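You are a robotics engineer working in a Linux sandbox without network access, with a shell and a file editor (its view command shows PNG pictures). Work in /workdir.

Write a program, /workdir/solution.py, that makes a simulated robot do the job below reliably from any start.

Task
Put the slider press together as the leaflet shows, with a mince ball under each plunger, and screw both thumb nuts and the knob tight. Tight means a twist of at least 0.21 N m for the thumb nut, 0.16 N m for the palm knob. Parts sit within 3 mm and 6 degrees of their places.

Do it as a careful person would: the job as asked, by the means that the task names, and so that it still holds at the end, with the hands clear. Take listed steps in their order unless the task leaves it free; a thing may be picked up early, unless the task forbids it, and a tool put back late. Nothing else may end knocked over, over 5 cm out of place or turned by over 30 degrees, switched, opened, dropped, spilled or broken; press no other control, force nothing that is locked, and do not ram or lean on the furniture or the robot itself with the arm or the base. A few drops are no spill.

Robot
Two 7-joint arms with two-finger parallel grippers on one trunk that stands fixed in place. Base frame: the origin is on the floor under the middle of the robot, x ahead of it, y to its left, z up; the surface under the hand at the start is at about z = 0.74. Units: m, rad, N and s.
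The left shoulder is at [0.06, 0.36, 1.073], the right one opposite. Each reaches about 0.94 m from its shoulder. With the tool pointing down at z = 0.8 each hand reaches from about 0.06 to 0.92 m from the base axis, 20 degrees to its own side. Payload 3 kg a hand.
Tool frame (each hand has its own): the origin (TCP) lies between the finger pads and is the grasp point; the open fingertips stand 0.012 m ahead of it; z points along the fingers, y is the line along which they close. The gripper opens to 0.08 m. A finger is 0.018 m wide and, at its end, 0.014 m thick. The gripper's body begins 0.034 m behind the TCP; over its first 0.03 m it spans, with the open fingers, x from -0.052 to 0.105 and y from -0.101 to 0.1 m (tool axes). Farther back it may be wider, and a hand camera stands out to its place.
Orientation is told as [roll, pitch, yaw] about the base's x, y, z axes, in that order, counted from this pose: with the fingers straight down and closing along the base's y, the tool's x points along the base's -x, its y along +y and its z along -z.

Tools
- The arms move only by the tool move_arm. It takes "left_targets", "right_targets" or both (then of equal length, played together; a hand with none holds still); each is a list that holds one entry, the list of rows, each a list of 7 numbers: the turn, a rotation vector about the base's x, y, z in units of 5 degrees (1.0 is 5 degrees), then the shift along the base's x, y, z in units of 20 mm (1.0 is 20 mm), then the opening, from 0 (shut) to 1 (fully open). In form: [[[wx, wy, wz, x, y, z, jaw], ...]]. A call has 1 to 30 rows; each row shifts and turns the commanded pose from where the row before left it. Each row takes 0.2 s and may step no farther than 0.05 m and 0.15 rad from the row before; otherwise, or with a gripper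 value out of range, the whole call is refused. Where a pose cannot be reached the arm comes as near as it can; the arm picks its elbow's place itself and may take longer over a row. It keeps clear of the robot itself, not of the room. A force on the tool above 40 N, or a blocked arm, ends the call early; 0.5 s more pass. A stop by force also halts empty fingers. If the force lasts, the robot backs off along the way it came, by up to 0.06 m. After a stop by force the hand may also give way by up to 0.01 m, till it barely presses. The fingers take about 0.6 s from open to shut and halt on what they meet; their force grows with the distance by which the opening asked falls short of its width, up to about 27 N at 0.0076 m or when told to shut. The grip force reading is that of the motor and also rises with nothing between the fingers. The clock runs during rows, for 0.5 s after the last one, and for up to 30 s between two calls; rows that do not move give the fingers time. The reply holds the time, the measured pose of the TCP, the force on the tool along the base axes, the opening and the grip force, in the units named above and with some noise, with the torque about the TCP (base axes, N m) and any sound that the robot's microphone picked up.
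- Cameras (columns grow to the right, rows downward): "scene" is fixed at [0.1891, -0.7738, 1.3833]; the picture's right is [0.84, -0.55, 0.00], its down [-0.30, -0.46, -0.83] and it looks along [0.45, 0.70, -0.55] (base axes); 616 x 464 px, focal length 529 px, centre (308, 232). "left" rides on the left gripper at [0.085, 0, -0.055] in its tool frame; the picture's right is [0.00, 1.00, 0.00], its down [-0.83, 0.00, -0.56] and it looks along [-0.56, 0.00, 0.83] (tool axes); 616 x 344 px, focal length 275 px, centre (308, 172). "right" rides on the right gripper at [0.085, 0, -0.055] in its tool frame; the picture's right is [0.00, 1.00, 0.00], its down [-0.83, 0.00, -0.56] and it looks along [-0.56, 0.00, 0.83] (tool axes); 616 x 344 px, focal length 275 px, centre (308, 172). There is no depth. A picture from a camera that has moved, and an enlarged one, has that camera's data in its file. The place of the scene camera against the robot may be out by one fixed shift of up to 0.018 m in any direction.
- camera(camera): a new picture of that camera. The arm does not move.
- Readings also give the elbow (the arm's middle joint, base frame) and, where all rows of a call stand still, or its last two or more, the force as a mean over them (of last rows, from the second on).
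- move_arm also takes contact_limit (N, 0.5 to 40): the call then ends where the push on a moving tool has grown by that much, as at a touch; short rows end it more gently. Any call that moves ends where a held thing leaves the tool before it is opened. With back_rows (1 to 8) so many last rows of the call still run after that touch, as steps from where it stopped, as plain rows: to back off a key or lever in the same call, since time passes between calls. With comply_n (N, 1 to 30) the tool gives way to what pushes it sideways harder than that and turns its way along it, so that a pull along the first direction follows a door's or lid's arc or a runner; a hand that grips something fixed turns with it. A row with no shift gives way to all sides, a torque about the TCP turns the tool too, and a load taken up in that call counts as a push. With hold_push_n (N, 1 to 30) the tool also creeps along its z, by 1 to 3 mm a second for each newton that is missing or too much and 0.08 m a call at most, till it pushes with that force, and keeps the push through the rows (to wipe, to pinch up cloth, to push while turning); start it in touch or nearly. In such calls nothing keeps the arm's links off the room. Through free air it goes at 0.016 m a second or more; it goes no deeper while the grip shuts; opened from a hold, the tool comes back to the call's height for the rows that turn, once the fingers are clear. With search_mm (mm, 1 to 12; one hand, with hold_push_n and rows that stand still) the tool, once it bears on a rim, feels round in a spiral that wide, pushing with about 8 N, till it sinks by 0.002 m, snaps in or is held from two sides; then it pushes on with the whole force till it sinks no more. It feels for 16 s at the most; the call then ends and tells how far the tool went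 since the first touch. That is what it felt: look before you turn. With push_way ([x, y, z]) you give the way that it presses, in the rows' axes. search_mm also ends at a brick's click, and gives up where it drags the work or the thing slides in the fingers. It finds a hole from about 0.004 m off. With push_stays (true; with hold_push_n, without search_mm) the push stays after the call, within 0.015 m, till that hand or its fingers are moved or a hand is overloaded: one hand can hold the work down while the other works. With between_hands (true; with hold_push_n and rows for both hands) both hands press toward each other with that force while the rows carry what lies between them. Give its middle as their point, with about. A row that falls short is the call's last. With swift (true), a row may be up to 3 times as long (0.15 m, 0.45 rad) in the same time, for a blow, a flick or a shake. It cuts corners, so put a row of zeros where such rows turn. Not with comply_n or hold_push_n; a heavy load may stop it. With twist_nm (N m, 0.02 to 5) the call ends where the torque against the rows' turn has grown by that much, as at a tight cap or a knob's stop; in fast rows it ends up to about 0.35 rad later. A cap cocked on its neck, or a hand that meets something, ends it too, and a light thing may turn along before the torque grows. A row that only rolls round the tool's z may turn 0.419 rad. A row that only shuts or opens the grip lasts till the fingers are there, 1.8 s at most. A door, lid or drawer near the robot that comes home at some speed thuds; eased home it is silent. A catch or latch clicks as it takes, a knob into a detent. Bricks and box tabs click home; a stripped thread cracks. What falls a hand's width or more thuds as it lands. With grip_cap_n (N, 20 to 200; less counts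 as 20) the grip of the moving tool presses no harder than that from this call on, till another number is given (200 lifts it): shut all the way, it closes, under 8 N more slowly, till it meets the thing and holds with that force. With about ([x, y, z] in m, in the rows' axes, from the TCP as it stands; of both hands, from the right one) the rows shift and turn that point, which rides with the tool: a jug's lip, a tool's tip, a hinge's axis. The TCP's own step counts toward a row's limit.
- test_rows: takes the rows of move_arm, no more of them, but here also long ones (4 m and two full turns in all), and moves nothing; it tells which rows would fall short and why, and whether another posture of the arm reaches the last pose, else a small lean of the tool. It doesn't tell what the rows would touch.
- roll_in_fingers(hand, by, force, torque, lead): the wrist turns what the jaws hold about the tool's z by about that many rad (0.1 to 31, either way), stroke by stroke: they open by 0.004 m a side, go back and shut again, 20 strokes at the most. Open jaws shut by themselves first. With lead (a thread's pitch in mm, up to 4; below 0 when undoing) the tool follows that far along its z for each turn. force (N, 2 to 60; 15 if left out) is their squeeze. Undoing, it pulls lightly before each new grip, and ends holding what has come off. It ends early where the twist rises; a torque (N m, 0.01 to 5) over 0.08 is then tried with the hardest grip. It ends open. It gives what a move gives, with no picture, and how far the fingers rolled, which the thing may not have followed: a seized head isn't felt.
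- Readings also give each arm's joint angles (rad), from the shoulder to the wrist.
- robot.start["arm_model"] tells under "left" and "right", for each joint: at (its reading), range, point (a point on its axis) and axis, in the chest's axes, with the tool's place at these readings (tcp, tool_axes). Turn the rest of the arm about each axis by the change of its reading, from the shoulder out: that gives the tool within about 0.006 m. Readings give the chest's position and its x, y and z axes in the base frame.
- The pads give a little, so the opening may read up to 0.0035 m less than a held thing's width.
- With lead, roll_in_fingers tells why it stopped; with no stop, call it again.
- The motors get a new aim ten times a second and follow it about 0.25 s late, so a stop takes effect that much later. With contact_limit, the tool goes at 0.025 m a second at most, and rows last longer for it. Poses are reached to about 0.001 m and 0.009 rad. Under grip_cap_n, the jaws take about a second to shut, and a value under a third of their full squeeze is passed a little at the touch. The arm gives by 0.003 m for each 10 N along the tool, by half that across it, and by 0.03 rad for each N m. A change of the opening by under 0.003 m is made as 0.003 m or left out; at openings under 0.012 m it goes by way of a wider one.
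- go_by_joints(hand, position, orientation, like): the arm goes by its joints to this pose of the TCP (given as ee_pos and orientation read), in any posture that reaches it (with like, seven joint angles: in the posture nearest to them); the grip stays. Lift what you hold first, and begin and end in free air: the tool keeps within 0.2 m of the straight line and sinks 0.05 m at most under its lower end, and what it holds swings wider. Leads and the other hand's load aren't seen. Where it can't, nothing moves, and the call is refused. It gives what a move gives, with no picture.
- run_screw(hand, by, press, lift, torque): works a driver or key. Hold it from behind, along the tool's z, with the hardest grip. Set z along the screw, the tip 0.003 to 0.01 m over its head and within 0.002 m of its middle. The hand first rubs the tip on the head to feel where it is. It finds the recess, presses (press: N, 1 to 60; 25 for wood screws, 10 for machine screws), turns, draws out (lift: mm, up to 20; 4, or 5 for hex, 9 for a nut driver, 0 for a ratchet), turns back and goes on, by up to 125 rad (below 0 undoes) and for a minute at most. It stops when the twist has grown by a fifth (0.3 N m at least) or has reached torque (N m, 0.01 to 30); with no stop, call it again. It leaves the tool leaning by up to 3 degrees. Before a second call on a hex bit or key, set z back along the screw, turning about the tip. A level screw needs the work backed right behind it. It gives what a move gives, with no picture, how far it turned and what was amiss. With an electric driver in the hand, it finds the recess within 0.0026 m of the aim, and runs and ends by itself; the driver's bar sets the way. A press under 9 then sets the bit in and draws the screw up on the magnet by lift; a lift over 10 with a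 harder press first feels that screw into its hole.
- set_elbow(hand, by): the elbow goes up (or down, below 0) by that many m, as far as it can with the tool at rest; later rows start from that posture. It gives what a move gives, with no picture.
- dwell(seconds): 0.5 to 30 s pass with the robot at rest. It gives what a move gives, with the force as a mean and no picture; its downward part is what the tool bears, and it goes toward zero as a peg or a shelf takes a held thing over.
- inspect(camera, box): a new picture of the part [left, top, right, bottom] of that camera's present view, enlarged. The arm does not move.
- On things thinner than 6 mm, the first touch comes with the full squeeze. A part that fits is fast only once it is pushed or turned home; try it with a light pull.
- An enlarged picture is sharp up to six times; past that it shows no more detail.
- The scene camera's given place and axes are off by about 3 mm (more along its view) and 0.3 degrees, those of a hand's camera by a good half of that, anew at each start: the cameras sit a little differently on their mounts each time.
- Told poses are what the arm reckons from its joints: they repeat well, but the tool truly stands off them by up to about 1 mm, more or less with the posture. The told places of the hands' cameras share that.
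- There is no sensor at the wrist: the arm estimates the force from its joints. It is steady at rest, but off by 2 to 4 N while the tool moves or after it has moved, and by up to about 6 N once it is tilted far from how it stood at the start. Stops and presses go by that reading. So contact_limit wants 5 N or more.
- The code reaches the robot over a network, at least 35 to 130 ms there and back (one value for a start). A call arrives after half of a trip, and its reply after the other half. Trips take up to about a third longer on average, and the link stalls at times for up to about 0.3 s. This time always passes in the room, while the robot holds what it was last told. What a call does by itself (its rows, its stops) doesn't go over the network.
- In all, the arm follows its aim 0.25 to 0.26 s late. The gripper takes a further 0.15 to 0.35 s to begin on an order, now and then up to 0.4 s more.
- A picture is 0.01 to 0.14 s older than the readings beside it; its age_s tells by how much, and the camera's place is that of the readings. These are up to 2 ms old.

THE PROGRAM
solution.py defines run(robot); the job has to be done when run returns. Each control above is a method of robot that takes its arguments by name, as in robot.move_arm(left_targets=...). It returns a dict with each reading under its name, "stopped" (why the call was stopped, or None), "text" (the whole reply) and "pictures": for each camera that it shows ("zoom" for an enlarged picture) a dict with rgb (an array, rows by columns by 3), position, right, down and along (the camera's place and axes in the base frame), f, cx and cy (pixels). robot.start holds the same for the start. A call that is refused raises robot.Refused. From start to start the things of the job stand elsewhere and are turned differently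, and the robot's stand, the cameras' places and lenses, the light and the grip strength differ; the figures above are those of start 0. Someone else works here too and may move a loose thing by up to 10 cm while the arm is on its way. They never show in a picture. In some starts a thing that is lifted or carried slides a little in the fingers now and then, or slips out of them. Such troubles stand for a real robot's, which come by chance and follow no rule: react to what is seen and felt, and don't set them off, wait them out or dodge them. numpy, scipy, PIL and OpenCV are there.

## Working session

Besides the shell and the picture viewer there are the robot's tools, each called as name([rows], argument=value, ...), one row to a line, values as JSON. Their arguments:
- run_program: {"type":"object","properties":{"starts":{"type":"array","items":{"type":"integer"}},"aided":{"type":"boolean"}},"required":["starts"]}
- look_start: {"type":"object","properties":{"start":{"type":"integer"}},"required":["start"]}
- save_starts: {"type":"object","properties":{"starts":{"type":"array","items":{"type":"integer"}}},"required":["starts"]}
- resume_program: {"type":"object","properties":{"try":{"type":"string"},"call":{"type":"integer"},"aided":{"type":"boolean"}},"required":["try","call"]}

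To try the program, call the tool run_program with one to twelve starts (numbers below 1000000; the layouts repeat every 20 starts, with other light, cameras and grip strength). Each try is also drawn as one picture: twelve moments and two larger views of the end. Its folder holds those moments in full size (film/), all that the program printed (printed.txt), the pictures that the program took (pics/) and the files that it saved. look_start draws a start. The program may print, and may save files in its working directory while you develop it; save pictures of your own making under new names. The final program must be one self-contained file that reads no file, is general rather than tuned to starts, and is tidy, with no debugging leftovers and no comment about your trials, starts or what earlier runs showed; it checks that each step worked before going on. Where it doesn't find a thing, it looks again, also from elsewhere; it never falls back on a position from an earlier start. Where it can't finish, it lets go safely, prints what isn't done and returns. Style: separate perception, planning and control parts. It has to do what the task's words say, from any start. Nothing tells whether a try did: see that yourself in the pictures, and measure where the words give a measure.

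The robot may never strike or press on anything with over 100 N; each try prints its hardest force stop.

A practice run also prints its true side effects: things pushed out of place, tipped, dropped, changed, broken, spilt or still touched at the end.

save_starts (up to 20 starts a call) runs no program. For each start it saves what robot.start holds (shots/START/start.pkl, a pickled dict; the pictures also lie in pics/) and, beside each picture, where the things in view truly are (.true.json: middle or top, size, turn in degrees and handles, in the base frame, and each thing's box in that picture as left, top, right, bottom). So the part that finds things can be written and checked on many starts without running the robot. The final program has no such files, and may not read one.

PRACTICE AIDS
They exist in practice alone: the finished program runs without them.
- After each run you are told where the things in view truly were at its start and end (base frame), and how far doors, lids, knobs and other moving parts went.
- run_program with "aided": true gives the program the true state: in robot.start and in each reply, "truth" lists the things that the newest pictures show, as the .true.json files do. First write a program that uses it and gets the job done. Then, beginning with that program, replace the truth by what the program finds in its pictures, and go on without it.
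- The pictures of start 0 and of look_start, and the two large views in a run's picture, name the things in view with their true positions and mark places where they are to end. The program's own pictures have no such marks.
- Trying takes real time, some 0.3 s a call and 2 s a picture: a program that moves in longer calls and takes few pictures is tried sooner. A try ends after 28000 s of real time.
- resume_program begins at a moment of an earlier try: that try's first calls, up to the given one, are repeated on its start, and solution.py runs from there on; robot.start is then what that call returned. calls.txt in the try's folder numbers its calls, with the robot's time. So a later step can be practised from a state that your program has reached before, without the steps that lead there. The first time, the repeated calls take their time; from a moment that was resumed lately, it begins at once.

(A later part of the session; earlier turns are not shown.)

```bash
cd /workdir && cat src/60_planning.py src/62_choosing.py
```

```text
# ======================================================================================
# Planning: how a hand can stand, and the way from pose to pose
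# ======================================================================================

TOOL_DOWN = np.diag([-1.0, 1.0, -1.0])
FULL_OPENING = 0.08
AMPLE_ROOM = 0.015


def tool_axes(yaw, lean=0.0):
    """Fingers down, turned by yaw; a lean above 0 lifts the camera's side of the hand."""
    return turn(yaw * UP) @ turn([0, lean, 0]) @ TOOL_DOWN


def tool_yaw(tool):
    return np.arctan2(-tool.R[0, 1], tool.R[1, 1])


def lean_of(tool):
    return np.pi - tool.tilt


def hand_boxes(gap):
    """The hand as boxes (low corner, high corner) in the tool's frame."""
    g = gap / 2 / MM
    fingers = [[(-9, g, -8), (9, g + 14, 12)], [(-10, g, -17), (10, g + 21, -8)], [(-11, g, -36), (11, g + 27, -17)]]
    fingers += [[(a[0], -b[1], a[2]), (b[0], -a[1], b[2])] for a, b in fingers]
    return MM * np.array(fingers + [[(-31, -102, -105), (31, 102, -34)], [(-52, -18, -82), (-28, 18, -43)],
                                    [(28, -8, -80), (80, 8, -48)], [(69, -24, -85), (113, 24, -45)],
                                    [(-32, -32, -165), (32, 90, -108)]])


def outside_boxes(points, boxes):
    """How far each point lies outside each box, along each axis."""
    return np.maximum(boxes[:, 0] - points[:, None], points[:, None] - boxes[:, 1])


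def outside_wrist(points):
    """The same for the round link behind the hand."""
    beside = np.hypot(points[:, 0], points[:, 1]) - 0.045
    return np.stack([beside, np.minimum(beside, 0), np.abs(points[:, 2] + 0.1365) - 0.0285], 1)[:, None]


def least_distance(outside):
    """Below 0 where a point lies inside."""
    return float(np.min(np.linalg.norm(np.maximum(outside, 0), axis=2) + np.minimum(outside.max(2), 0), initial=1.0))


class Reach:
    """What an arm's lengths, its last joint and the other arm at rest allow."""
    WRIST_BACK, WRIST_ASIDE, LONGEST, SHORTEST = 0.2104, 0.088, 0.712, 0.212
    RESTS = {1: np.array([0.33, 0.38, 1.15]), -1: np.array([0.33, -0.42, 1.15])}

    def __init__(self, hand):
        self.hand, self.side = hand, 1 if hand == "left" else -1
        self.shoulder = np.array([0.06, 0.36 * self.side, 1.073])
        self.rest = Pose(self.RESTS[self.side], tool_axes(0))
        self.failed = []

    def wrist(self, tool):
        back = tool.p - self.WRIST_BACK * tool.axis
        way = self.shoulder - back
        return back + self.WRIST_ASIDE * unit(way - tool.axis * (way @ tool.axis))

    def bearing(self, point):
        return np.arctan2(*(point - self.shoulder)[1::-1])

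    def twist(self, tool):
        """The tool's yaw from the arm's own plane, counted up towards the nearer joint stop."""
        return wrap(self.side * (tool_yaw(tool) - self.bearing(tool.p)) + 45 * DEG) - 45 * DEG

    def slack(self, tool):
        """Above 0 where the pose is in reach, in m of the arm's stretch."""
        stretch = np.linalg.norm(self.wrist(tool) - self.shoulder)
        twist = self.twist(tool)
        apart = np.linalg.norm((tool.p - self.RESTS[-self.side])[:2]) - 0.27
        return min(self.LONGEST - stretch, stretch - self.SHORTEST, 100 * DEG - twist, twist + 192 * DEG, apart)

    def has_failed_near(self, tool):
        return any(distance(tool, pose.at_height(tool.p[2])) < 0.05 for pose in self.failed)


class Obstacles:
    """Everything that a hand and its load have to keep clear of."""

    def __init__(self, scene):
        self.room = room = scene.room
        clouds = [thing.cloud() for thing in scene.things()]
        if room.leaflet is not None:
            up, along = np.meshgrid(np.linspace(0, 1, 22), np.linspace(-0.5, 0.5, 30))
            board = np.stack([LEAFLET_BACK * up, LEAFLET_WIDTH * along, LEAFLET_HEIGHT * up], -1)
            clouds.append(room.leaflet.apply(board.reshape(-1, 3) - [0.004, 0, 0]))
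        self.points = np.vstack(clouds)

    def near(self, point, radius):
        return self.points[np.sum((self.points[:, :2] - point[:2]) ** 2, 1) < radius ** 2]

    def hand_clearance(self, reach, tool, gap, ahead=1.0):
        """The least room round the hand; room ahead of it counts so many times over."""
        boxes = hand_boxes(gap)
        local = tool.local(self.near(tool.p, 0.25))
        local = local[(local[:, 2] < 0.05) & (np.abs(local[:, :2]).max(1) < 0.15)]
        corners = tool.apply(np.vstack([box_corners(box) for box in boxes]))
        x, y, z = self.room.table.local(corners).T
        walls = min(self.room.half[0] - x.max(), self.room.half[1] - y.max(), self.room.half[1] + y.min()) + 0.02
        outside = np.hstack([outside_boxes(local, boxes), outside_wrist(local)]) * [1, 1, ahead]
        return min(least_distance(outside), walls, ahead * z.min(), self._forearm_clearance(reach, tool))

    def _forearm_clearance(self, reach, tool):
        wrist = reach.wrist(tool)
        spine = np.vstack([tool.p - reach.WRIST_BACK * tool.axis, np.linspace(wrist, reach.shoulder + 0.2 * UP, 8)[:4]])
        high = self.points[self.points[:, 2] > spine[:, 2].min() - 0.12]
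        return np.linalg.norm(high[:, None] - spine, axis=2).min(initial=1.0) - 0.07

    def load_clearance(self, thing):
        cloud = thing.kind.body.cloud
        local = thing.pose.local(self.near(thing.pose.p, np.abs(cloud).max() + 0.06))
        return least_distance(outside_boxes(local, np.array([[np.minimum(cloud.min(0), 0), cloud.max(0)]])))


def best_stance(reach, obstacles, tools, gap):
    """Of the tool's poses, the one with the most room round it and the easiest for the arm.

    Returns the pose and its merit, or None and 0 where none will do.
    """
    easy = []
    for tool in tools:
        slack = min(reach.slack(tool.raised(rise)) for rise in (0, 0.1))
        if slack > 0 and lean_of(tool) < 52 * DEG and not reach.has_failed_near(tool):
            strain = 0.1 * abs(reach.twist(tool)) + 0.4 * lean_of(tool) + 0.3 * max(0, 1 - slack / 0.03)
            easy.append((max(1 - strain, 0.1), tool))
    best, best_merit = None, 0.0
    for ease, tool in sorted(easy, key=lambda entry: -entry[0]):
        if ease * AMPLE_ROOM <= best_merit:
            break
        merit = ease * min(obstacles.hand_clearance(reach, tool, gap, ahead=4), AMPLE_ROOM)
        if merit > best_merit:
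            best, best_merit = tool, merit
    return best, best_merit


def between(reach, a, b, step):
    """Poses from a to b, the wrist turning the way that its joint allows."""
    sweep = reach.side * (reach.twist(b) - reach.twist(a)) + wrap(reach.bearing(b.p) - reach.bearing(a.p))
    tilt = rotvec_of(turn(-sweep * UP) @ b.R @ a.R.T)
    angle = abs(sweep) + np.linalg.norm(tilt)
    count = int(max(np.linalg.norm(b.p - a.p) / step, angle / (3.5 * step))) + 1
    return [Pose(a.p + s * (b.p - a.p), turn(s * sweep * UP) @ turn(s * tilt) @ a.R)
            for s in np.arange(1, count + 1) / count]


def route(reach, obstacles, start, goal, gap, load=None):
    """Corners of a way up, across and down: the lowest that keeps clear, else the clearest."""

    def room_along(corners):
        room = 1.0
        for a, b in zip(corners[1:-2], corners[2:-1]):
            for tool in between(reach, a, b, 0.02):
                room = min(room, obstacles.hand_clearance(reach, tool, gap), 0.02 + 3 * reach.slack(tool))
                if load is not None:
                    room = min(room, obstacles.load_clearance(load.carried(tool)))
                if room < best_room:
                    return room
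        return room

    lowest = max(start.p[2], goal.p[2])
    halfway = between(reach, start, goal, 0.02)
    halfway = halfway[len(halfway) // 2]
    best, best_room = None, -np.inf
    for rise, aside in sorted(((r, a) for r in np.arange(0, 0.27, 0.03) for a in (0, -0.08, -0.16, 0.08)),
                              key=lambda way: way[0] + 1.5 * abs(way[1])):
        across = [start] + [halfway.shifted([aside, 0, 0])] * (aside != 0) + [goal]
        corners = [start] + [pose.at_height(lowest + rise) for pose in across] + [goal]
        room = room_along(corners)
        if room > best_room + 1e-3:
            best, best_room = corners, room
        if best_room > 0.012:
            break
    return best[1:]


def either_side(tool, by):
    return [tool.shifted(side * by * tool.R[:, 1]) for side in (1, -1)]


# ======================================================================================
# Planning: where the parts go, which hand takes which, and what has to be moved first
# ======================================================================================

@dataclass(eq=False)
class Place:
    """Where a part belongs on the base. The heights are those of the part's foot.

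    It ends at foot, first meets its guide at mouth, and is lowered to stop, or till the TCP is
    at floor.
    """
    kind: Kind
    x: float
    foot: float
    mouth: float
    stop: float
    floor: float

    def pose(self, base, height=None, spin=0.0):
        return base @ upright(self.x, 0, self.foot if height is None else height, spin)

    def release_height(self, grip):
        return max(self.stop, self.floor - grip.inverse().p[2])


def leaflet_steps():
    """The leaflet's steps in their order, each with its places."""
    seats, posts = [k * SEAT_PITCH for k in (0, -1, 1)], [-POST_X, POST_X]
    steps = [(DISC, seats, 18, 21, 17, 0), (RING, seats, 18, 30, 17, 0), (BALL, seats, 30, 84, 0, 98.5),
             (PLUNGER, seats, 70.5, 84, 71.5, 0), (SPRING, posts, 18, 155, 18, 124),
             (BAR, [0], 116, 155, 116.5, 0), (BUSH, posts, 117.5, 155, 118.5, 0),
             (NUT, posts, 138.5, 155, 146, 0), (KNOB, [0], 129.5, 141.5, 135, 0)]
    return [[Place(kind, x, *(np.array(heights) * MM)) for x in xs] for kind, xs, *heights in steps]


def spins_of(kind):
    """The turns about its axis that make no difference to a part."""
    return np.arange(-180, 180, 7.5 if kind.round else 180) * DEG


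def opening_to_take(kind):
    return min(kind.width + 0.014, FULL_OPENING)


def opening_to_leave(kind):
    return kind.width + 0.008


def holds(thing):
    """Groups of the tool's poses on a thing, the plainest first, each with the thing's pose.

    Within a group the thing sits alike in the fingers.
    """
    kind, pose = thing.kind, thing.pose
    if pose.tilt < 45 * DEG:
        for lean in np.array([0, -15, 15, -30, 30]) * DEG:
            point = (kind.hold + 0.004 * abs(np.sin(lean))) * UP
            yield pose, [pose @ Pose(point, tool_axes(spin, lean)) for spin in spins_of(kind)]
        return
    ends = [pose, pose @ Pose(kind.height * UP, turn([np.pi, 0, 0]))]
    yaws = [np.arctan2(end.axis[1], end.axis[0]) for end in ends]
    for end, yaw in zip(ends, yaws):
        lean = 45 * DEG - np.arcsin(end.axis[2])
        yield end, [Pose(end.apply((kind.height - 0.011) * UP) + 0.0055 * UP, tool_axes(yaw, lean))]
    yield pose, [Pose(thing.middle + 0.004 * UP, tool_axes(yaw)) for yaw in yaws]


def rest_poses(thing, xy):
    """Poses in which the thing could be left on the table: upright, or lying as it does."""
    kind, pose = thing.kind, thing.pose
    for turned in np.array([0] if kind.round else [0, 30, -30, 60, -60, 90]) * DEG:
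        yield upright(*xy, TABLE_Z, pose.yaw + turned)
    for yaw in np.arange(0, 180, 30) * DEG if pose.tilt > 45 * DEG else ():
        axes = shortest_turn(pose.axis, unit(pose.axis * [1, 1, 0])) @ pose.R
        for flip in (0, np.pi):
            lying = Pose([*xy, TABLE_Z + kind.width / 2], turn((yaw + flip) * UP) @ axes)
            yield lying @ Pose(-kind.height / 2 * UP)


@dataclass
class Way:
    """How a hand takes a thing: the thing's pose, the tool's, and how good that is."""
    reach: Reach
    thing: Thing
    pose: Pose
    grasp: Pose
    merit: float

    @property
    def grip(self):
        return self.grasp.inverse() @ self.pose


class Planner:
    GOOD = 0.007

    def __init__(self, scene, reaches):
        self.scene, self.reaches = scene, reaches
        self._ways, self._obstacles = {}, {}

    def supposing(self, **changes):
        return Planner(replace(self.scene, **changes), self.reaches)

    def obstacles(self, without=None):
        if without not in self._obstacles:
            self._obstacles[without] = Obstacles(self.scene.without(without))
        return self._obstacles[without]

    def ways_to_take(self, thing):
        """Each hand's ways, from the plainest hold up to the first good one."""
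        if thing not in self._ways:
            ways = self._ways[thing] = []
            for reach in self.reaches:
                for pose, tools in holds(thing):
                    grasp, merit = best_stance(reach, self.obstacles(thing), tools, opening_to_take(thing.kind))
                    if merit > 0.0015:
                        ways.append(Way(reach, thing, pose, grasp, merit))
                    if merit > self.GOOD and pose.tilt < 45 * DEG:
                        break
        return self._ways[thing]

    def stance(self, reach, kind, grip, pose, without=None):
        """The best pose of the tool that holds a part in this pose, whatever the part's spin."""
        tools = [pose @ upright(0, 0, 0, spin) @ grip.inverse() for spin in spins_of(kind)]
        return best_stance(reach, self.obstacles(without), tools, opening_to_leave(kind))

    def direct_way(self, thing, place):
        """The best way to take the thing straight to the place, or None."""
        best = None
        for way in self.ways_to_take(thing):
            end = place.pose(self.scene.base, place.release_height(way.grip))
            tool, room = self.stance(way.reach, place.kind, way.grip, end, thing)
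            if tool is not None:
                across = sum(max(0, -way.reach.side * pose.p[1]) for pose in (way.grasp, tool))
                merit = min(way.merit, 0.010) + 2 * min(room, 0.005) - 0.01 * across - 0.012 * lean_of(tool)
                if best is None or merit > best.merit:
                    best = replace(way, merit=merit)
        return best

    def next_fitting(self, places):
        """Shares the step's loose parts out among its places. Returns a way and its place."""
        things = [thing for thing in self.scene.loose if thing.kind is places[0].kind][:len(places)]
        ways = {(thing, place): self.direct_way(thing, place) for thing in things for place in places}
        pairs = max((list(zip(things, order)) for order in permutations(places, len(things))),
                    key=lambda pairs: sum(ways[pair].merit + 1 for pair in pairs if ways[pair]))
        for pair in sorted(pairs, key=lambda pair: places.index(pair[1])):
            if ways[pair]:
                return ways[pair], pair[1]
        return None

    def free_poses(self, thing):
        """The thing as it could be left on the open table, at spots spread from near to far."""
        grid = np.stack(np.meshgrid(np.arange(0.27, 0.8, 0.02), np.arange(-0.55, 0.5, 0.02)), -1).reshape(-1, 2)
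        obstacles, used = self.obstacles(thing), [(9, 9)]
        for xy in grid[np.argsort(np.linalg.norm(grid - thing.middle[:2], axis=1))]:
            if np.linalg.norm(xy - used, axis=1).min() < 0.05 or len(obstacles.near(xy, 0.025)):
                continue
            for there in (Thing(thing.kind, pose) for pose in rest_poses(thing, xy)):
                if obstacles.load_clearance(there) > 0.018 and self.scene.room.is_open(there.cloud()[:, :2], 0.03).all():
                    used.append(xy)
                    yield there

    def spot_for(self, reach, load, tool):
        """The nearest pose on the table in which the hand can leave what it holds, or None."""
        return next((there.pose for there in self.free_poses(load.carried(tool))
                     if self.stance(reach, load.kind, load.grip, there.pose)[1] > 0.004), None)

    def parking(self, thing, serves):
        """A way to take the thing, and a pose on the table for it that serves; or None.

        serves is asked with the planner and the thing as they would be then.
        """
        ways = sorted(self.ways_to_take(thing), key=lambda way: 0.012 * lean_of(way.grasp) - way.merit)
        for there in self.free_poses(thing) if ways else ():
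            way = next((way for way in ways
                        if self.stance(way.reach, thing.kind, way.grip, there.pose, thing)[1] > 0.004), None)
            if way and serves(self.supposing(loose=self.scene.without(thing).loose + [there]), there):
                return way, there.pose
        return None

    def making_way(self, things, serves, spots=()):
        """A parking move of one of the things that serves, else of what stands near it or the spots."""
        for thing in things:
            if move := self.parking(thing, serves):
                return move
        for thing in things:
            helps = serves if self.ways_to_take(thing) else Planner.ways_to_take
            for other in self.scene.without(thing).loose:
                near = np.linalg.norm(other.middle - [thing.middle, *spots], axis=1).min() < 0.2
                if near and helps(self.supposing(loose=self.scene.without(other).loose), thing):
                    if move := self.parking(other, lambda planner, _: helps(planner, thing)):
                        return move
        return None

    def next_detour(self, places):
        """Where no part can go straight to a place: moves the part, or what is in its way."""
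        def goes_well(planner, thing):
            return any(way and way.merit > 0.005 for way in (planner.direct_way(thing, place) for place in places))

        things = [thing for thing in self.scene.loose if thing.kind is places[0].kind]
        return self.making_way(things, goes_well, [place.pose(self.scene.base).p for place in places])

    def next_rescue(self, steps):
        """Moves a part of a later step that the first of these steps would shut in."""
        def merit(steps_done, thing):
            built = self.scene.done + [place for step in steps_done for place in step]
            ways = self.supposing(loose=[thing], done=built).ways_to_take(thing)
            return max((way.merit - 0.012 * lean_of(way.grasp) for way in ways), default=-1)

        for index, step in enumerate(steps[1:], 1):
            things = [thing for thing in self.scene.loose
                      if thing.kind is step[0].kind and np.linalg.norm(thing.middle - self.scene.base.p) < 0.3
                      and merit(steps[:1], thing) < min(0.004, merit([], thing) - 0.001)]
            if move := self.making_way(things, lambda _, thing: merit(steps[:index], thing) > self.GOOD):
                return move
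        return None
```

```bash
cd /workdir && cat src/70_control.py src/75_looking.py
```

```text
# ======================================================================================
# Control: one arm, its fingers and its camera
# ======================================================================================

class Mishap(Exception):
    """A step went otherwise than planned; the job takes stock and goes on."""


class Link:
    """The robot, with its newest readings."""
    MOST_ROWS = 30

    def __init__(self, robot):
        self.robot, self.readings = robot, robot.start

    def call(self, name, **arguments):
        try:
            reply = getattr(self.robot, name)(**arguments)
        except self.robot.Refused as refusal:
            raise Mishap(f"{name} was refused: {refusal}") from refusal
        if any(f"{hand}_ee_pos" in reply for hand in HANDS):
            self.readings = {**self.readings, **reply}
        return reply

    def play(self, rows_by_hand, **options):
        """Runs equally long lists of rows; returns why they were stopped, or None."""
        for first in range(0, max(map(len, rows_by_hand.values())), self.MOST_ROWS):
            targets = {f"{hand}_targets": [rows[first:first + self.MOST_ROWS]] for hand, rows in rows_by_hand.items()}
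            stopped = self.call("move_arm", **targets, **options).get("stopped")
            if stopped:
                return stopped
        return None


class Arm:
    """Poses of the tool are those that its camera tells, since parts are measured by that camera.

    The joints' reckoning differs from that by an offset that changes slowly with the posture.
    """

    def __init__(self, link, hand):
        self.link, self.hand, self.reach = link, hand, Reach(hand)
        self.jaw, self.load = 1.0, None
        self.offset, self.correction, self.calibrated = Pose(), Pose(), False
        self.aim = self.reckoned
        picture = link.robot.start["pictures"][hand]
        self.mount = self.reckoned.inverse() @ camera_pose(picture)
        if np.linalg.norm(self.mount.p - CAMERA_PLACE) < 5 * MM:
            self.mount.p = CAMERA_PLACE
        self.focal, self.size = picture["f"], np.array(picture["rgb"].shape[1::-1])

    def reading(self, name):
        return self.link.readings[f"{self.hand}_{name}"]

    @property
    def reckoned(self):
        axes = Rotation.from_euler("xyz", self.reading("orientation")).as_matrix()
        return Pose(self.reading("ee_pos"), axes @ TOOL_DOWN)

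    @property
    def tool(self):
        return self.reckoned @ self.offset

    @property
    def gap(self):
        return self.reading("finger_gap")

    def holds_load(self):
        return abs(self.gap - self.load.gap) < (1.4 if self.load.kind is BALL else 5) * MM

    def rows_through(self, corners, step):
        """move_arm's rows from the commanded pose through the tool's poses, and where they end."""
        poses = [self.aim]
        for corner in corners:
            corner = corner @ self.offset.inverse()
            if len(poses) == 1 or distance(poses[-1], corner) > 0.1 * MM:
                pause = poses[-1:] if len(poses) > 1 else []
                poses += pause + between(self.reach, poses[-1], corner, step)
        rows = [[*(rotvec_of(b.R @ a.R.T) / (5 * DEG)).tolist(), *((b.p - a.p) / 0.02).tolist(), self.jaw]
                for a, b in zip(poses, poses[1:])]
        return rows, poses[-1]

    def arrived(self, end, stopped):
        """Notes the commanded pose after a call; tells whether the arm got there."""
        there = not stopped and distance(self.reckoned, end) < 6 * MM
        self.aim = end if there else self.reckoned
        return there

    def run(self, corners, step, **options):
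        rows, end = self.rows_through(corners, step)
        return self.arrived(end, self.link.play({self.hand: rows}, **options))

    def move(self, *corners, step=0.036):
        if not self.run(corners, step):
            raise Mishap(f"the {self.hand} arm did not get where it was sent")

    def feel_down(self, z, step=0.005):
        """Lowers the tool slowly to this height or till it touches; returns how far above it is."""
        self.run([(self.aim @ self.offset).raised(z - self.tool.p[2])], step, contact_limit=6)
        return self.tool.p[2] - z

    def line_up(self, pose, drop=0.002, arm_length=0.02, tries=5):
        """Comes onto the upright line through the pose more exactly than one move does.

        Each try makes up for the last one's miss, and goes a little lower to keep the joints moving.
        """
        goal = pose.raised(tries * drop)
        self.move(goal.raised(2 * drop), goal, step=0.015)
        for _ in range(tries):
            if distance(self.tool.at_height(goal.p[2]), goal, arm_length) < 0.4 * MM:
                break
            miss = np.concatenate([goal.p - self.tool.p, rotvec_of(goal.R @ self.tool.R.T)])
            goal = goal.raised(-drop)
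            self.move((self.aim @ self.offset).twisted(0.8 * miss).raised(-drop), step=0.015)

    def can_follow(self, corners):
        rows, _ = self.rows_through(corners, 0.15)
        return "every row is in reach" in self.link.call("test_rows", **{f"{self.hand}_targets": [rows]})["text"]

    def want_opening(self, opening):
        """The fingers go to this opening during the next move."""
        self.jaw = min(opening / FULL_OPENING, 1.0)

    def set_fingers(self, opening):
        self.want_opening(opening)
        self.arrived(self.aim, self.link.play({self.hand: [[0.0] * 6 + [self.jaw]]}))

    def roll(self, by, torque, lead):
        """Screws in what lies between the fingers; returns why it stopped, or None."""
        reply = self.link.call("roll_in_fingers", hand=self.hand, by=by, force=15, torque=torque, lead=lead)
        self.aim = self.reckoned
        self.want_opening(self.gap)
        return reply.get("stopped")

    def keep_elbow_up(self):
        """An elbow that has swung outwards could meet the wall."""
        outwards = self.reach.side * np.cross(UP, heading(self.reach.bearing(self.reach.wrist(self.tool))))
        if (np.array(self.reading("elbow")) - self.reach.shoulder) @ outwards > 0.035:
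            self.link.call("set_elbow", hand=self.hand, by=0.2)
            self.aim = self.reckoned

    def _view(self, picture):
        view = View(picture, self.hand, self.mount, self.gap, self.correction)
        self.offset = self.reckoned.inverse() @ view.tool
        return view

    def glance(self):
        return self._view(self.link.call("camera", camera=self.hand)["pictures"][self.hand])

    def close_up(self, points, margin=0.006):
        """An enlarged picture that takes in the points."""
        local = (self.tool @ self.mount).local(points)
        depths = np.maximum(local[:, 2:], 0.02)
        pixels = np.clip(self.size / 2 + self.focal * local[:, :2] / depths, 0, self.size)
        extent = np.ptp(pixels, axis=0) + 2 * self.focal * margin / depths.mean()
        box = self.size * np.clip(np.max(extent / self.size), 1 / 6, 1)
        corner = np.clip((pixels.min(0) + pixels.max(0) - box) / 2, 0, self.size - box)
        if box[0] > 0.9 * self.size[0]:
            return self.glance()
        reply = self.link.call("inspect", camera=self.hand, box=[int(v) for v in (*corner, *(corner + box))])
        return self._view(reply["pictures"]["zoom"])

    def aimed_at(self, point, length, axes):
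        """The tool's pose with these axes at which the camera looks at the point from that far."""
        return Pose(point - axes @ (self.mount.p + length * self.mount.axis), axes)


def move_both(arms, poses):
    """Moves both arms at once, each straight to its pose."""
    ways = [arm.rows_through([pose], 0.04) for arm, pose in zip(arms, poses)]
    count = max(len(rows) for rows, _ in ways)
    stopped = arms[0].link.play({arm.hand: rows + [[0.0] * 6 + [arm.jaw]] * (count - len(rows))
                                 for arm, (rows, _) in zip(arms, ways)})
    for arm, (_, end) in zip(arms, ways):
        arm.arrived(end, stopped)
        arm.keep_elbow_up()
    if stopped:
        raise Mishap(f"the arms were stopped: {stopped}")


# ======================================================================================
# Control: looking the table over
# ======================================================================================

def sweep(arms, variant):
    """Pictures of the whole table from both hands; each variant looks from other places."""
    ahead, aside, yaw = [(0.0, 0.0, 0.0), (0.07, -0.05, 25.0), (0.03, 0.04, -25.0)][variant % 3]
    axes, views = tool_axes(yaw * DEG, 10 * DEG), []
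    for sides, xs in (((0.36, -0.12), (0.55, 0.40, 0.26)), ((0.12, -0.42), (0.26, 0.40, 0.55))):
        for x in xs:
            eyes = [np.array([x + ahead, y + aside, 1.16]) for y in sides]
            move_both(arms, [arm.aimed_at(eye, 0, axes) for arm, eye in zip(arms, eyes)])
            views += [arm.glance() for arm in arms]
    move_both(arms, [arm.reach.rest for arm in arms])
    return views


def calibrate_camera(arm, base):
    """Looks at the base from several sides to find how the hand's camera sits."""
    extent = base.apply(box_corners(np.array([[-0.12, -0.05, 0], [0.12, 0.05, 0.02]])))
    views = []
    for yaw, lean, length in ((-55, 0, 0.29), (0, 0, 0.29), (55, 0, 0.29), (0, 25, 0.29), (0, 0, 0.42)):
        arm.move(arm.aimed_at(base.apply(BASE_TOP * UP), length, tool_axes(yaw * DEG, lean * DEG)))
        views.append(arm.close_up(extent))
    arm.move(arm.reach.rest)
    correction, fit = calibrate(views, BASE.body, base)
    if fit.support < 0.4:
        raise Mishap(f"the {arm.hand} camera could not be calibrated on the base")
    arm.correction, arm.calibrated = correction, True


def survey(arms, room, done, variant):
    """Looks the table over and returns the scene."""
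    views = sweep(arms, variant)
    for _ in range(2):
        finder = Finder(views, room)
        bases = finder.find(press_with(done), 1)
        if not bases:
            raise Mishap("the base was not found")
        fresh = [arm for arm in arms if not arm.calibrated]
        if not fresh:
            break
        for arm in fresh:
            calibrate_camera(arm, bases[0].pose)
        for view in views:
            view.camera = view.told @ arms[HANDS.index(view.hand)].correction
    wanted = {kind: count - sum(place.kind is kind for place in done) for kind, count in PARTS.items()}
    return Scene(finder.room, bases[0].pose, finder.props, find_all(finder, wanted), done)
```

```bash
cd /workdir && cat src/80_handling.py src/90_job.py dev/trace.py
```

```text
# ======================================================================================
# Control: taking a part, putting it down and fitting it
# ======================================================================================

BALL_OPENING = 0.038
THREADS = {NUT: (1.25, 0.32), KNOB: (1.25, 0.25)}  # pitch in mm, and the twist to stop at


class Handler:
    """Handles parts with one hand at a time, and keeps the scene up to date with that."""

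    def __init__(self, arms, scene):
        self.arms, self.scene = arms, scene

    def planner(self):
        return Planner(self.scene, [arm.reach for arm in self.arms])

    def travel(self, arm, goal, opening=None):
        """Sends the other hand to rest, and this one over everything to the goal."""
        obstacles = Obstacles(self.scene)
        for other in self.arms:
            if other is not arm and distance(other.tool, other.reach.rest) > 0.02:
                other.move(*route(other.reach, obstacles, other.tool, other.reach.rest, other.gap, other.load))
                other.keep_elbow_up()
        corners = route(arm.reach, obstacles, arm.tool, goal, max(arm.gap, opening or 0), arm.load)
        if not arm.can_follow(corners):
            arm.reach.failed.append(goal)
            raise Mishap(f"the {arm.hand} arm cannot follow its way")
        if opening:
            arm.want_opening(opening)
        arm.move(*corners)
        arm.keep_elbow_up()

    def look_from(self, arm, spots, points, opening=None, margin=0.012):
        """Close pictures of the points from the tool's poses, lifted as far as they need be."""
        obstacles, gap = Obstacles(self.scene), opening or arm.gap

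        def is_clear(tool):
            room = arm.load and obstacles.load_clearance(arm.load.carried(tool))
            return min(obstacles.hand_clearance(arm.reach, tool, gap), 1 if room is None else room) > 0.008

        spots = [spot for spot in spots if arm.reach.slack(spot) > 0] or spots[:1]
        rise = next((rise for rise in np.arange(0, 0.16, 0.01)
                     if len(spots) == 1 or all(is_clear(spot.raised(rise)) for spot in spots)), 0.16)
        self.travel(arm, spots[0].raised(rise), opening)
        views = []
        for spot in spots:
            if views:
                arm.move(spot.raised(rise), step=0.025)
            view = arm.close_up(points, margin)
            views.append(view.behind(arm.load.carried(view.tool)) if arm.load else view)
        return views

    def refit(self, thing, views, grasp, reach, spins=1):
        """Measures a thing anew; returns the grasp moved along with it."""
        around = self.scene.neighbours(thing)
        fit = fit_part([view.among(around) for view in views], thing, reach, spins=spins)
        if fit.support < 0.4:
            raise Mishap(f"the {thing.kind.name} is not where it was")
        motion, thing.pose = motion_between(thing.kind, thing.pose, fit.pose), fit.pose
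        return motion @ grasp

    def take(self, way):
        """Takes the thing and lifts it a little; returns the arm."""
        arm, thing, kind = self.arms[HANDS.index(way.reach.hand)], way.thing, way.thing.kind
        thing.pose = way.pose
        top = max(thing.cloud()[:, 2].max(), way.grasp.p[2])
        hover = way.grasp.at_height(top + 0.05)
        spots = either_side(hover, 0.03) if kind is SPRING else [hover]
        views = self.look_from(arm, spots, thing.cloud(), opening_to_take(kind), margin=0.015)
        grasp = self.refit(thing, views, way.grasp, 8 * MM, spins=12)
        arm.move(grasp.at_height(arm.tool.p[2]), grasp.at_height(top + 0.02), step=0.02)
        if arm.feel_down(grasp.p[2]) > 3 * MM:
            raise Mishap(f"the fingers met something beside the {kind.name}")
        grasp = self.refit(thing, views + [arm.close_up(thing.cloud())], grasp, 4 * MM)
        if distance(arm.tool, grasp, 0.02) > 1.3 * MM:
            arm.line_up(grasp, drop=0, tries=1)
        self.grip(arm, thing)
        arm.move(arm.tool.raised(0.02), step=0.01)
        return arm

    def grip(self, arm, thing):
        kind = thing.kind
        arm.set_fingers(BALL_OPENING if kind is BALL else 0.0)
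        if not -(2.3 if kind is BALL else 4) * MM < arm.gap - kind.width < 3 * MM:
            arm.set_fingers(opening_to_take(kind))
            raise Mishap(f"the fingers did not close on the {kind.name}")
        view = arm.close_up(thing.cloud())
        grip = fit_held(view, kind, view.tool.inverse() @ thing.pose, may_have_slid=False).pose
        arm.load = Load(kind, grip, arm.gap, fit_held(view, kind, grip))
        self.scene.loose = self.scene.without(thing).loose

    def watch_load(self, arm):
        """Checks that the part is still in the fingers, and follows it where it has slid."""
        load = arm.load
        for _ in range(3):
            if not arm.holds_load():
                raise Mishap(f"the {load.kind.name} slipped out of the fingers")
            fit = fit_held(arm.close_up(load.carried(arm.tool).cloud(), margin=0.01), load.kind, load.seen.pose)
            if not load.follow(fit):
                return

    def let_go(self, arm):
        """Opens the fingers and lifts them off the part; returns the part as it was left."""
        thing = arm.load.carried(arm.tool)
        arm.set_fingers(opening_to_leave(thing.kind))
        arm.load = None
        arm.move(arm.tool.at_height(max(thing.cloud()[:, 2].max(), arm.tool.p[2]) + 0.035), step=0.015)
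        return thing

    def put_down(self, arm, pose):
        """Leaves the part on the table."""
        load = arm.load
        stance = pose and self.planner().stance(arm.reach, load.kind, load.grip, pose)[0]
        if stance is None:
            raise Mishap(f"there is no room to put the {load.kind.name} down")
        pose = stance @ load.grip
        self.travel(arm, stance.raised(0.025))
        self.watch_load(arm)
        arm.move(load.tool_for(pose.raised(0.015)), step=0.01)
        if arm.feel_down(load.tool_for(pose).p[2] - (0 if load.kind is BALL else 2.5 * MM), step=0.003) > 6 * MM:
            arm.move(stance.raised(0.04), step=0.015)
            raise Mishap(f"something is in the way of the {load.kind.name}")
        thing = self.let_go(arm)
        self.scene.loose.append(thing)
        self.refit(thing, [arm.close_up(thing.cloud(), margin=0.015)], stance, 8 * MM, spins=12)

    def locate(self, arm, place, tool):
        """Measures from close by what the part has to be lined up with."""
        scene, wide = self.scene, place.mouth < 0.1
        body, extent = landmark(place, scene.base)
        spots = [tool.raised(0.04), tool] if wide else either_side(tool, 0.035)
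        own = {BALL: RING, PLUNGER: RING, KNOB: BAR}.get(place.kind)
        around = [thing for thing in scene.fitted()
                  if thing.kind is not own or np.linalg.norm((thing.pose.p - place.pose(scene.base).p)[:2]) > 0.02]
        views = self.look_from(arm, spots, extent, margin=0.008)
        fit = fit_landmark([view.among(around) for view in views], body, scene.base)
        if fit.support < 0.35:
            raise Mishap(f"the place for the {place.kind.name} is not where it was")
        scene.base = fit.pose

    def insert(self, arm, place):
        """Brings the part to its place and lowers it till it is home."""
        scene, load, kind = self.scene, arm.load, place.kind
        end = place.pose(scene.base, place.release_height(load.grip))
        stance, _ = self.planner().stance(arm.reach, kind, load.grip, end)
        if stance is None:
            raise Mishap(f"there is no room to fit the {kind.name}")
        spin = (scene.base.inverse() @ stance @ load.grip).yaw

        def tool_at(height, nudge=(0, 0)):
            return load.tool_for(place.pose(scene.base, height, spin).shifted([*nudge, 0]))

        for attempt, nudge in enumerate(np.array([(0, 0), (0, 0), (1, 0), (-1, 0), (0, 1), (0, -1)]) * 1.2 * MM):
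            if attempt < 2:
                self.locate(arm, place, tool_at(place.mouth + 0.022))
            self.watch_load(arm)
            arm.line_up(tool_at(place.mouth + 0.003, nudge))
            if kind is BAR and arm.feel_down(tool_at(place.stop + 0.018).p[2]) < 2.5 * MM:
                arm.line_up(tool_at(place.stop + 0.002), arm_length=POST_X)
            if arm.feel_down(tool_at(place.release_height(load.grip)).p[2]) < 2.5 * MM:
                return
            arm.move(arm.tool.at_height(tool_at(place.mouth + 0.017).p[2]), step=0.01)
        raise Mishap(f"the {kind.name} does not go into its place")

    def screw_tight(self, arm, place):
        """Turns the nut or knob that stands on its thread till it is tight."""
        kind = place.kind
        pitch, twist = THREADS[kind]
        foot = arm.load.carried(arm.tool).pose.p[2]
        centred = Pose(place.pose(self.scene.base).p, tool_axes(tool_yaw(arm.tool))).at_height(foot + kind.hold)
        if distance(arm.tool, centred, 0.02) > 1.2 * MM:
            arm.set_fingers(opening_to_leave(kind))
            arm.line_up(centred, drop=0)
        why = None
        for _ in range(6):
            why = why or arm.roll(31, twist, pitch)
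        arm.load.grip = arm.tool.inverse() @ place.pose(self.scene.base)
        if "torque asked for" not in str(why):
            self.let_go(arm)
            raise Mishap(f"the {kind.name} did not come tight: {why}")

    def seated(self, arm, place, thing):
        """Whether a picture shows the part in its place; the thing's pose is brought up to date."""
        scene, kind = self.scene, place.kind
        thing.pose = place.pose(scene.base, spin=(scene.base.inverse() @ thing.pose).yaw)
        view = arm.close_up(thing.cloud(), margin=0.008).among(scene.neighbours(thing))
        if kind is BALL:
            if not shows_mince(view, thing.pose.apply(kind.height * UP)):
                raise Mishap("no ball shows in the ring")
            return True
        fit = fit_part([view], thing, 5 * MM, spins=12, tilt=3 * DEG)
        if fit.support < 0.35:
            raise Mishap(f"the {kind.name} does not show in its place")
        middle, thing.pose = thing.middle, fit.pose
        return np.linalg.norm(thing.middle - middle) < 3 * MM and thing.pose.tilt < 5 * DEG

    def fit(self, way, place):
        arm = self.take(way)
        self.insert(arm, place)
        if place.kind in THREADS:
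            self.screw_tight(arm, place)
        self.seated(arm, place, self.let_go(arm))
        self.scene.done.append(place)


# ======================================================================================
# The job
# ======================================================================================

class Job:
    MOST_MOVES, MOST_MISHAPS_IN_A_ROW = 90, 5

    def __init__(self, robot):
        link = Link(robot)
        self.arms = [Arm(link, hand) for hand in HANDS]
        self.steps, self.done = leaflet_steps(), []
        self.handler, self.surveys = None, 0

    def steps_left(self):
        return [left for step in self.steps if (left := [place for place in step if place not in self.done])]

    def free_hands(self):
        """Puts down what a hand still holds, and takes both hands up out of the way."""
        for arm in self.arms:
            if arm.load and not arm.holds_load():
                arm.load = None
            if arm.load:
                arm.move(arm.tool.raised(0.02), step=0.01)
                self.handler.put_down(arm, self.handler.planner().spot_for(arm.reach, arm.load, arm.tool))
            if distance(arm.tool, arm.reach.rest) > 0.02 and self.handler:
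                arm.move(*route(arm.reach, Obstacles(self.handler.scene), arm.tool, arm.reach.rest, arm.gap))

    def take_stock(self):
        self.free_hands()
        for arm in self.arms:
            arm.want_opening(FULL_OPENING)
        self.surveys += 1
        room = self.handler and self.handler.scene.room
        self.handler = Handler(self.arms, survey(self.arms, room, self.done, self.surveys - 1))

    def advance(self):
        """Fits the next part, or moves one so that the work can go on."""
        handler, steps = self.handler, self.steps_left()
        planner, kind = handler.planner(), steps[0][0].kind
        if not any(thing.kind is kind for thing in handler.scene.loose):
            raise Mishap(f"no {kind.name} was found")
        move = planner.next_rescue(steps)
        if not move and (fitting := planner.next_fitting(steps[0])):
            handler.fit(*fitting)
        elif move := move or planner.next_detour(steps[0]):
            way, pose = move
            handler.put_down(handler.take(way), pose)
        else:
            raise Mishap(f"no hand can bring a {kind.name} to its place")

    def work(self):
        mishaps, in_doubt = 0, True
        for _ in range(self.MOST_MOVES):
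            if not self.steps_left() or mishaps >= self.MOST_MISHAPS_IN_A_ROW:
                return
            try:
                if in_doubt:
                    self.take_stock()
                filled, in_doubt = len(self.done), False
                self.advance()
                mishaps *= len(self.done) == filled
            except Mishap as mishap:
                print(f"Looking again: {mishap}.")
                mishaps, in_doubt = mishaps + 1, True


def run(robot):
    job = Job(robot)
    job.work()
    try:
        job.free_hands()
    except Mishap as mishap:
        print(f"The hands are not at rest: {mishap}.")
    missing = [f"{len(step)} x {step[0].kind.name}" for step in job.steps_left()]
    print("Not fitted: " + ", ".join(missing) if missing else "The press is put together.")


# ---- dev tracing (not part of the final program) ----
import pickle, traceback, re, time
np.set_printoptions(precision=1, suppress=True, linewidth=200)
_T = dict(n=0, clock=0, views=[], fits=[], truth={}, surveys=[])
_log = open('trace.txt', 'w')
def T(*a): print('[%d %.0f]' % (_T['n'], _T['clock']), *a, file=_log, flush=True)
def _mm(v): return np.asarray(v) / MM
def _sh(t): return t.kind.name.split()[-1]
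_call = Link.call
def _spy_call(self, name, **k):
    r = _call(self, name, **k); _T['n'] += 1; _T['clock'] = r.get('clock', _T['clock'])
    if r.get('truth'): _T['truth'] = r['truth']
    h = k.get('hand') or ('left' if 'left_targets' in k else 'right')
    heard = [l for l in r['text'].split('\n') if l.startswith('heard')]
    why = re.sub(r'; the commanded pose.*', '', r.get('stopped') or '').replace('the force on the tool changed by as much as was asked', 'TOUCH')
    if name == 'move_arm' and (why or heard or 'contact_limit' in k or (len(k[h + '_targets'][0]) == 1 and not any(k[h + '_targets'][0][0][:6]))) or name in ('roll_in_fingers', 'dwell', 'set_elbow'):
        T('   ', name[:4], h[0], _mm(r[h + '_ee_pos']) - [0, 0, 740], 'F', np.array(r[h + '_ft_force']), 'Tz%.2f' % r[h + '_ft_torque'][2], 'gap%.1f gf%.0f' % (r[h + '_finger_gap'] / MM, r[h + '_grasp_force']), why, *heard,
          *[l for l in r['text'].split('\n') if l.startswith(('fingers', 'strokes'))])
    if name == 'test_rows' and 'every row is in reach' not in r['text']: T('    TEST', r['text'][:400].replace('\n', ' | '))
    return r
Link.call = _spy_call
_fb = fit_body
def fit_body(views, body, pose, *a, **k):
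    f = _fb(views, body, pose, *a, **k); f.dbg = (views, body, pose); return f
def _note(tag, f, name, pose=None):
    if not _T.get('on') or not f.dbg[0]: return
    views, body, start = f.dbg; pose = pose or f.pose; Rt = views[-1].tool.R
    T('    fit#%d' % len(_T['fits']), tag, name, 'sup%.2f n%d' % (f.support, f.count), 'd', _mm((pose.p - start.p) @ Rt), 'rot', rotvec_of(shortest_turn(start.axis, pose.axis) if 'spring' in name else pose.R @ start.R.T) @ Rt / DEG)
    _T['fits'].append(dict(name=tag + ' ' + name, call=_T['n'], start=(start.p, start.R), end=(pose.p, pose.R), views=[_keep(v) for v in views],
                           pts=[(lambda p: p[v.unhidden(p)])(pose.apply(body.visible_edges(pose.local(v.eye))[0])).astype(np.float32) for v in views]))
def replace(o, _r=replace, **k):
    n = _r(o, **k)
    if hasattr(o, 'dbg'): n.dbg = o.dbg
    return n
_fp, _fh, _fl = fit_part, fit_held, fit_landmark
def fit_part(v, t, *a, **k): f = _fp(v, t, *a, **k); _note('part', f, _sh(t)); return f
def fit_held(v, kind, *a, **k): f = _fh(v, kind, *a, **k); _note('held', f, kind.name.split()[-1], v.tool @ f.pose); return f
def fit_landmark(*a, **k): f = _fl(*a, **k); _note('mark', f, ''); return f
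def _pack(v): return dict(jpg=cv2.imencode('.jpg', v.rgb, [cv2.IMWRITE_JPEG_QUALITY, 95])[1], cam=(v.camera.p, v.camera.R), f=v.f, centre=v.centre, tool=(v.tool.p, v.tool.R), hand=v.hand, cov=np.packbits(v.covered), call=_T['n'])
def _keep(v):
    for i, (r, _) in enumerate(_T['views']):
        if r is v.rgb: return i
    _T['views'].append((v.rgb, _pack(v)))
    return len(_T['views']) - 1
def _wrap(cls, name, before=None, after=None):
    old = getattr(cls, name) if cls else globals()[name]
    def new(*a, **k):
        if before: before(*a, **k)
        r = old(*a, **k)
        if after: after(r, *a, **k)
        return r
    setattr(cls, name, new) if cls else globals().update({name: new})
def _sv(s, arms, room, done, *a, **k):
    _T['on'] = True
    miss = {q.name.split()[-1]: n - sum(t.kind is q for t in s.loose + s.fitted()) for q, n in PARTS.items()}
    T('SURVEY base', _mm(s.base.p), '%.1f' % (s.base.yaw / DEG), 'missing', {a: b for a, b in miss.items() if b}, [(_sh(t), _mm(t.middle), round(t.pose.tilt / DEG)) for t in s.loose if t.pose.tilt > .1])
    _T['surveys'].append(dict(views=[_pack(v) for v in _T['sweep']], truth=_T['sweep_truth'], done=[(p.kind.name, p.x) for p in done], loose=[(t.kind.name, t.pose.p, t.pose.R) for t in s.loose], base=(s.base.p, s.base.R)))
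_wrap(None, 'survey', lambda *a, **k: _T.update(on=False, sweep_truth=[]), _sv)
_wrap(None, 'sweep', None, lambda r, *a, **k: _T.update(sweep=r))
_wrap(Arm, 'glance', None, lambda r, *a: _T.get('on') or _T['sweep_truth'].extend(_T['truth']))
def _true(name, p):
    c = [t for t in _T['truth'] if t['name'].split()[-1] == name.split()[-1]]
    if not c: return ''
    t = min(c, key=lambda t: np.linalg.norm(t['centre'] - p)); return 'true-%s tilt%s' % (_mm(t['centre'] - p), t['tilt'])
_wrap(Handler, 'take', lambda h, w: T('TAKE', _sh(w.thing), w.reach.hand, _mm(w.pose.p), 'yaw%.0f lean%.0f' % (tool_yaw(w.grasp) / DEG, lean_of(w.grasp) / DEG)))
_wrap(Handler, 'insert', lambda h, arm, p: T('INSERT', _sh(p), p.x))
_wrap(Handler, 'put_down', lambda h, arm, p: T('PUTDOWN', _sh(arm.load), p and _mm(p.p)))
_wrap(Handler, 'seated', None, lambda r, h, arm, p, t: T('    SEATED' if r else '    ASTRAY', _sh(p), _mm(h.scene.base.local(t.middle) - [p.x, 0, p.foot + p.kind.height / 2]), 'tilt%.1f' % (t.pose.tilt / DEG), _true(p.kind.name, Thing(p.kind, p.pose(h.scene.base)).middle)))
_wrap(Load, 'follow', None, lambda r, l, f: r and T('    SLID', _mm(l.grip.p), 'tilt%.1f' % (180 - l.grip.tilt / DEG)))
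_wrap(Arm, 'line_up', lambda *a, **k: _T.update(n0=_T['n']), lambda r, a, pose, **k: T('    lineup', _T['n'] - _T['n0'], _mm(a.tool.p - pose.p), rotvec_of(a.tool.R @ pose.R.T) / DEG, 'yaw%.0f' % (tool_yaw(pose) / DEG)))
_wrap(Arm, 'feel_down', lambda a, *x, **k: _T.update(p0=a.tool.p), lambda r, a, *x, **k: T('    feel short%.1f drift' % (r / MM), _mm(a.tool.p - _T['p0'])))
_wrap(Arm, 'keep_elbow_up', lambda a: (lambda o: o > 0.03 and T('    elbow out', _mm(a.reading('elbow')), '%.3f' % o))((np.array(a.reading('elbow')) - a.reach.shoulder) @ (a.reach.side * np.cross(UP, heading(a.reach.bearing(a.reach.wrist(a.tool)))))))
_init = Mishap.__init__
def _mis(self, *a): T('MISHAP', *a); _init(self, *a)
Mishap.__init__ = _mis
_run = run
def run(robot):
    try: _run(robot)
    except Exception: T(traceback.format_exc()); print('CRASH', traceback.format_exc()[-300:])
    finally:
        T('END'); pickle.dump(dict(views=[v for _, v in _T['views']], fits=_T['fits'], surveys=_T['surveys']), open('fits.pkl', 'wb'))
```

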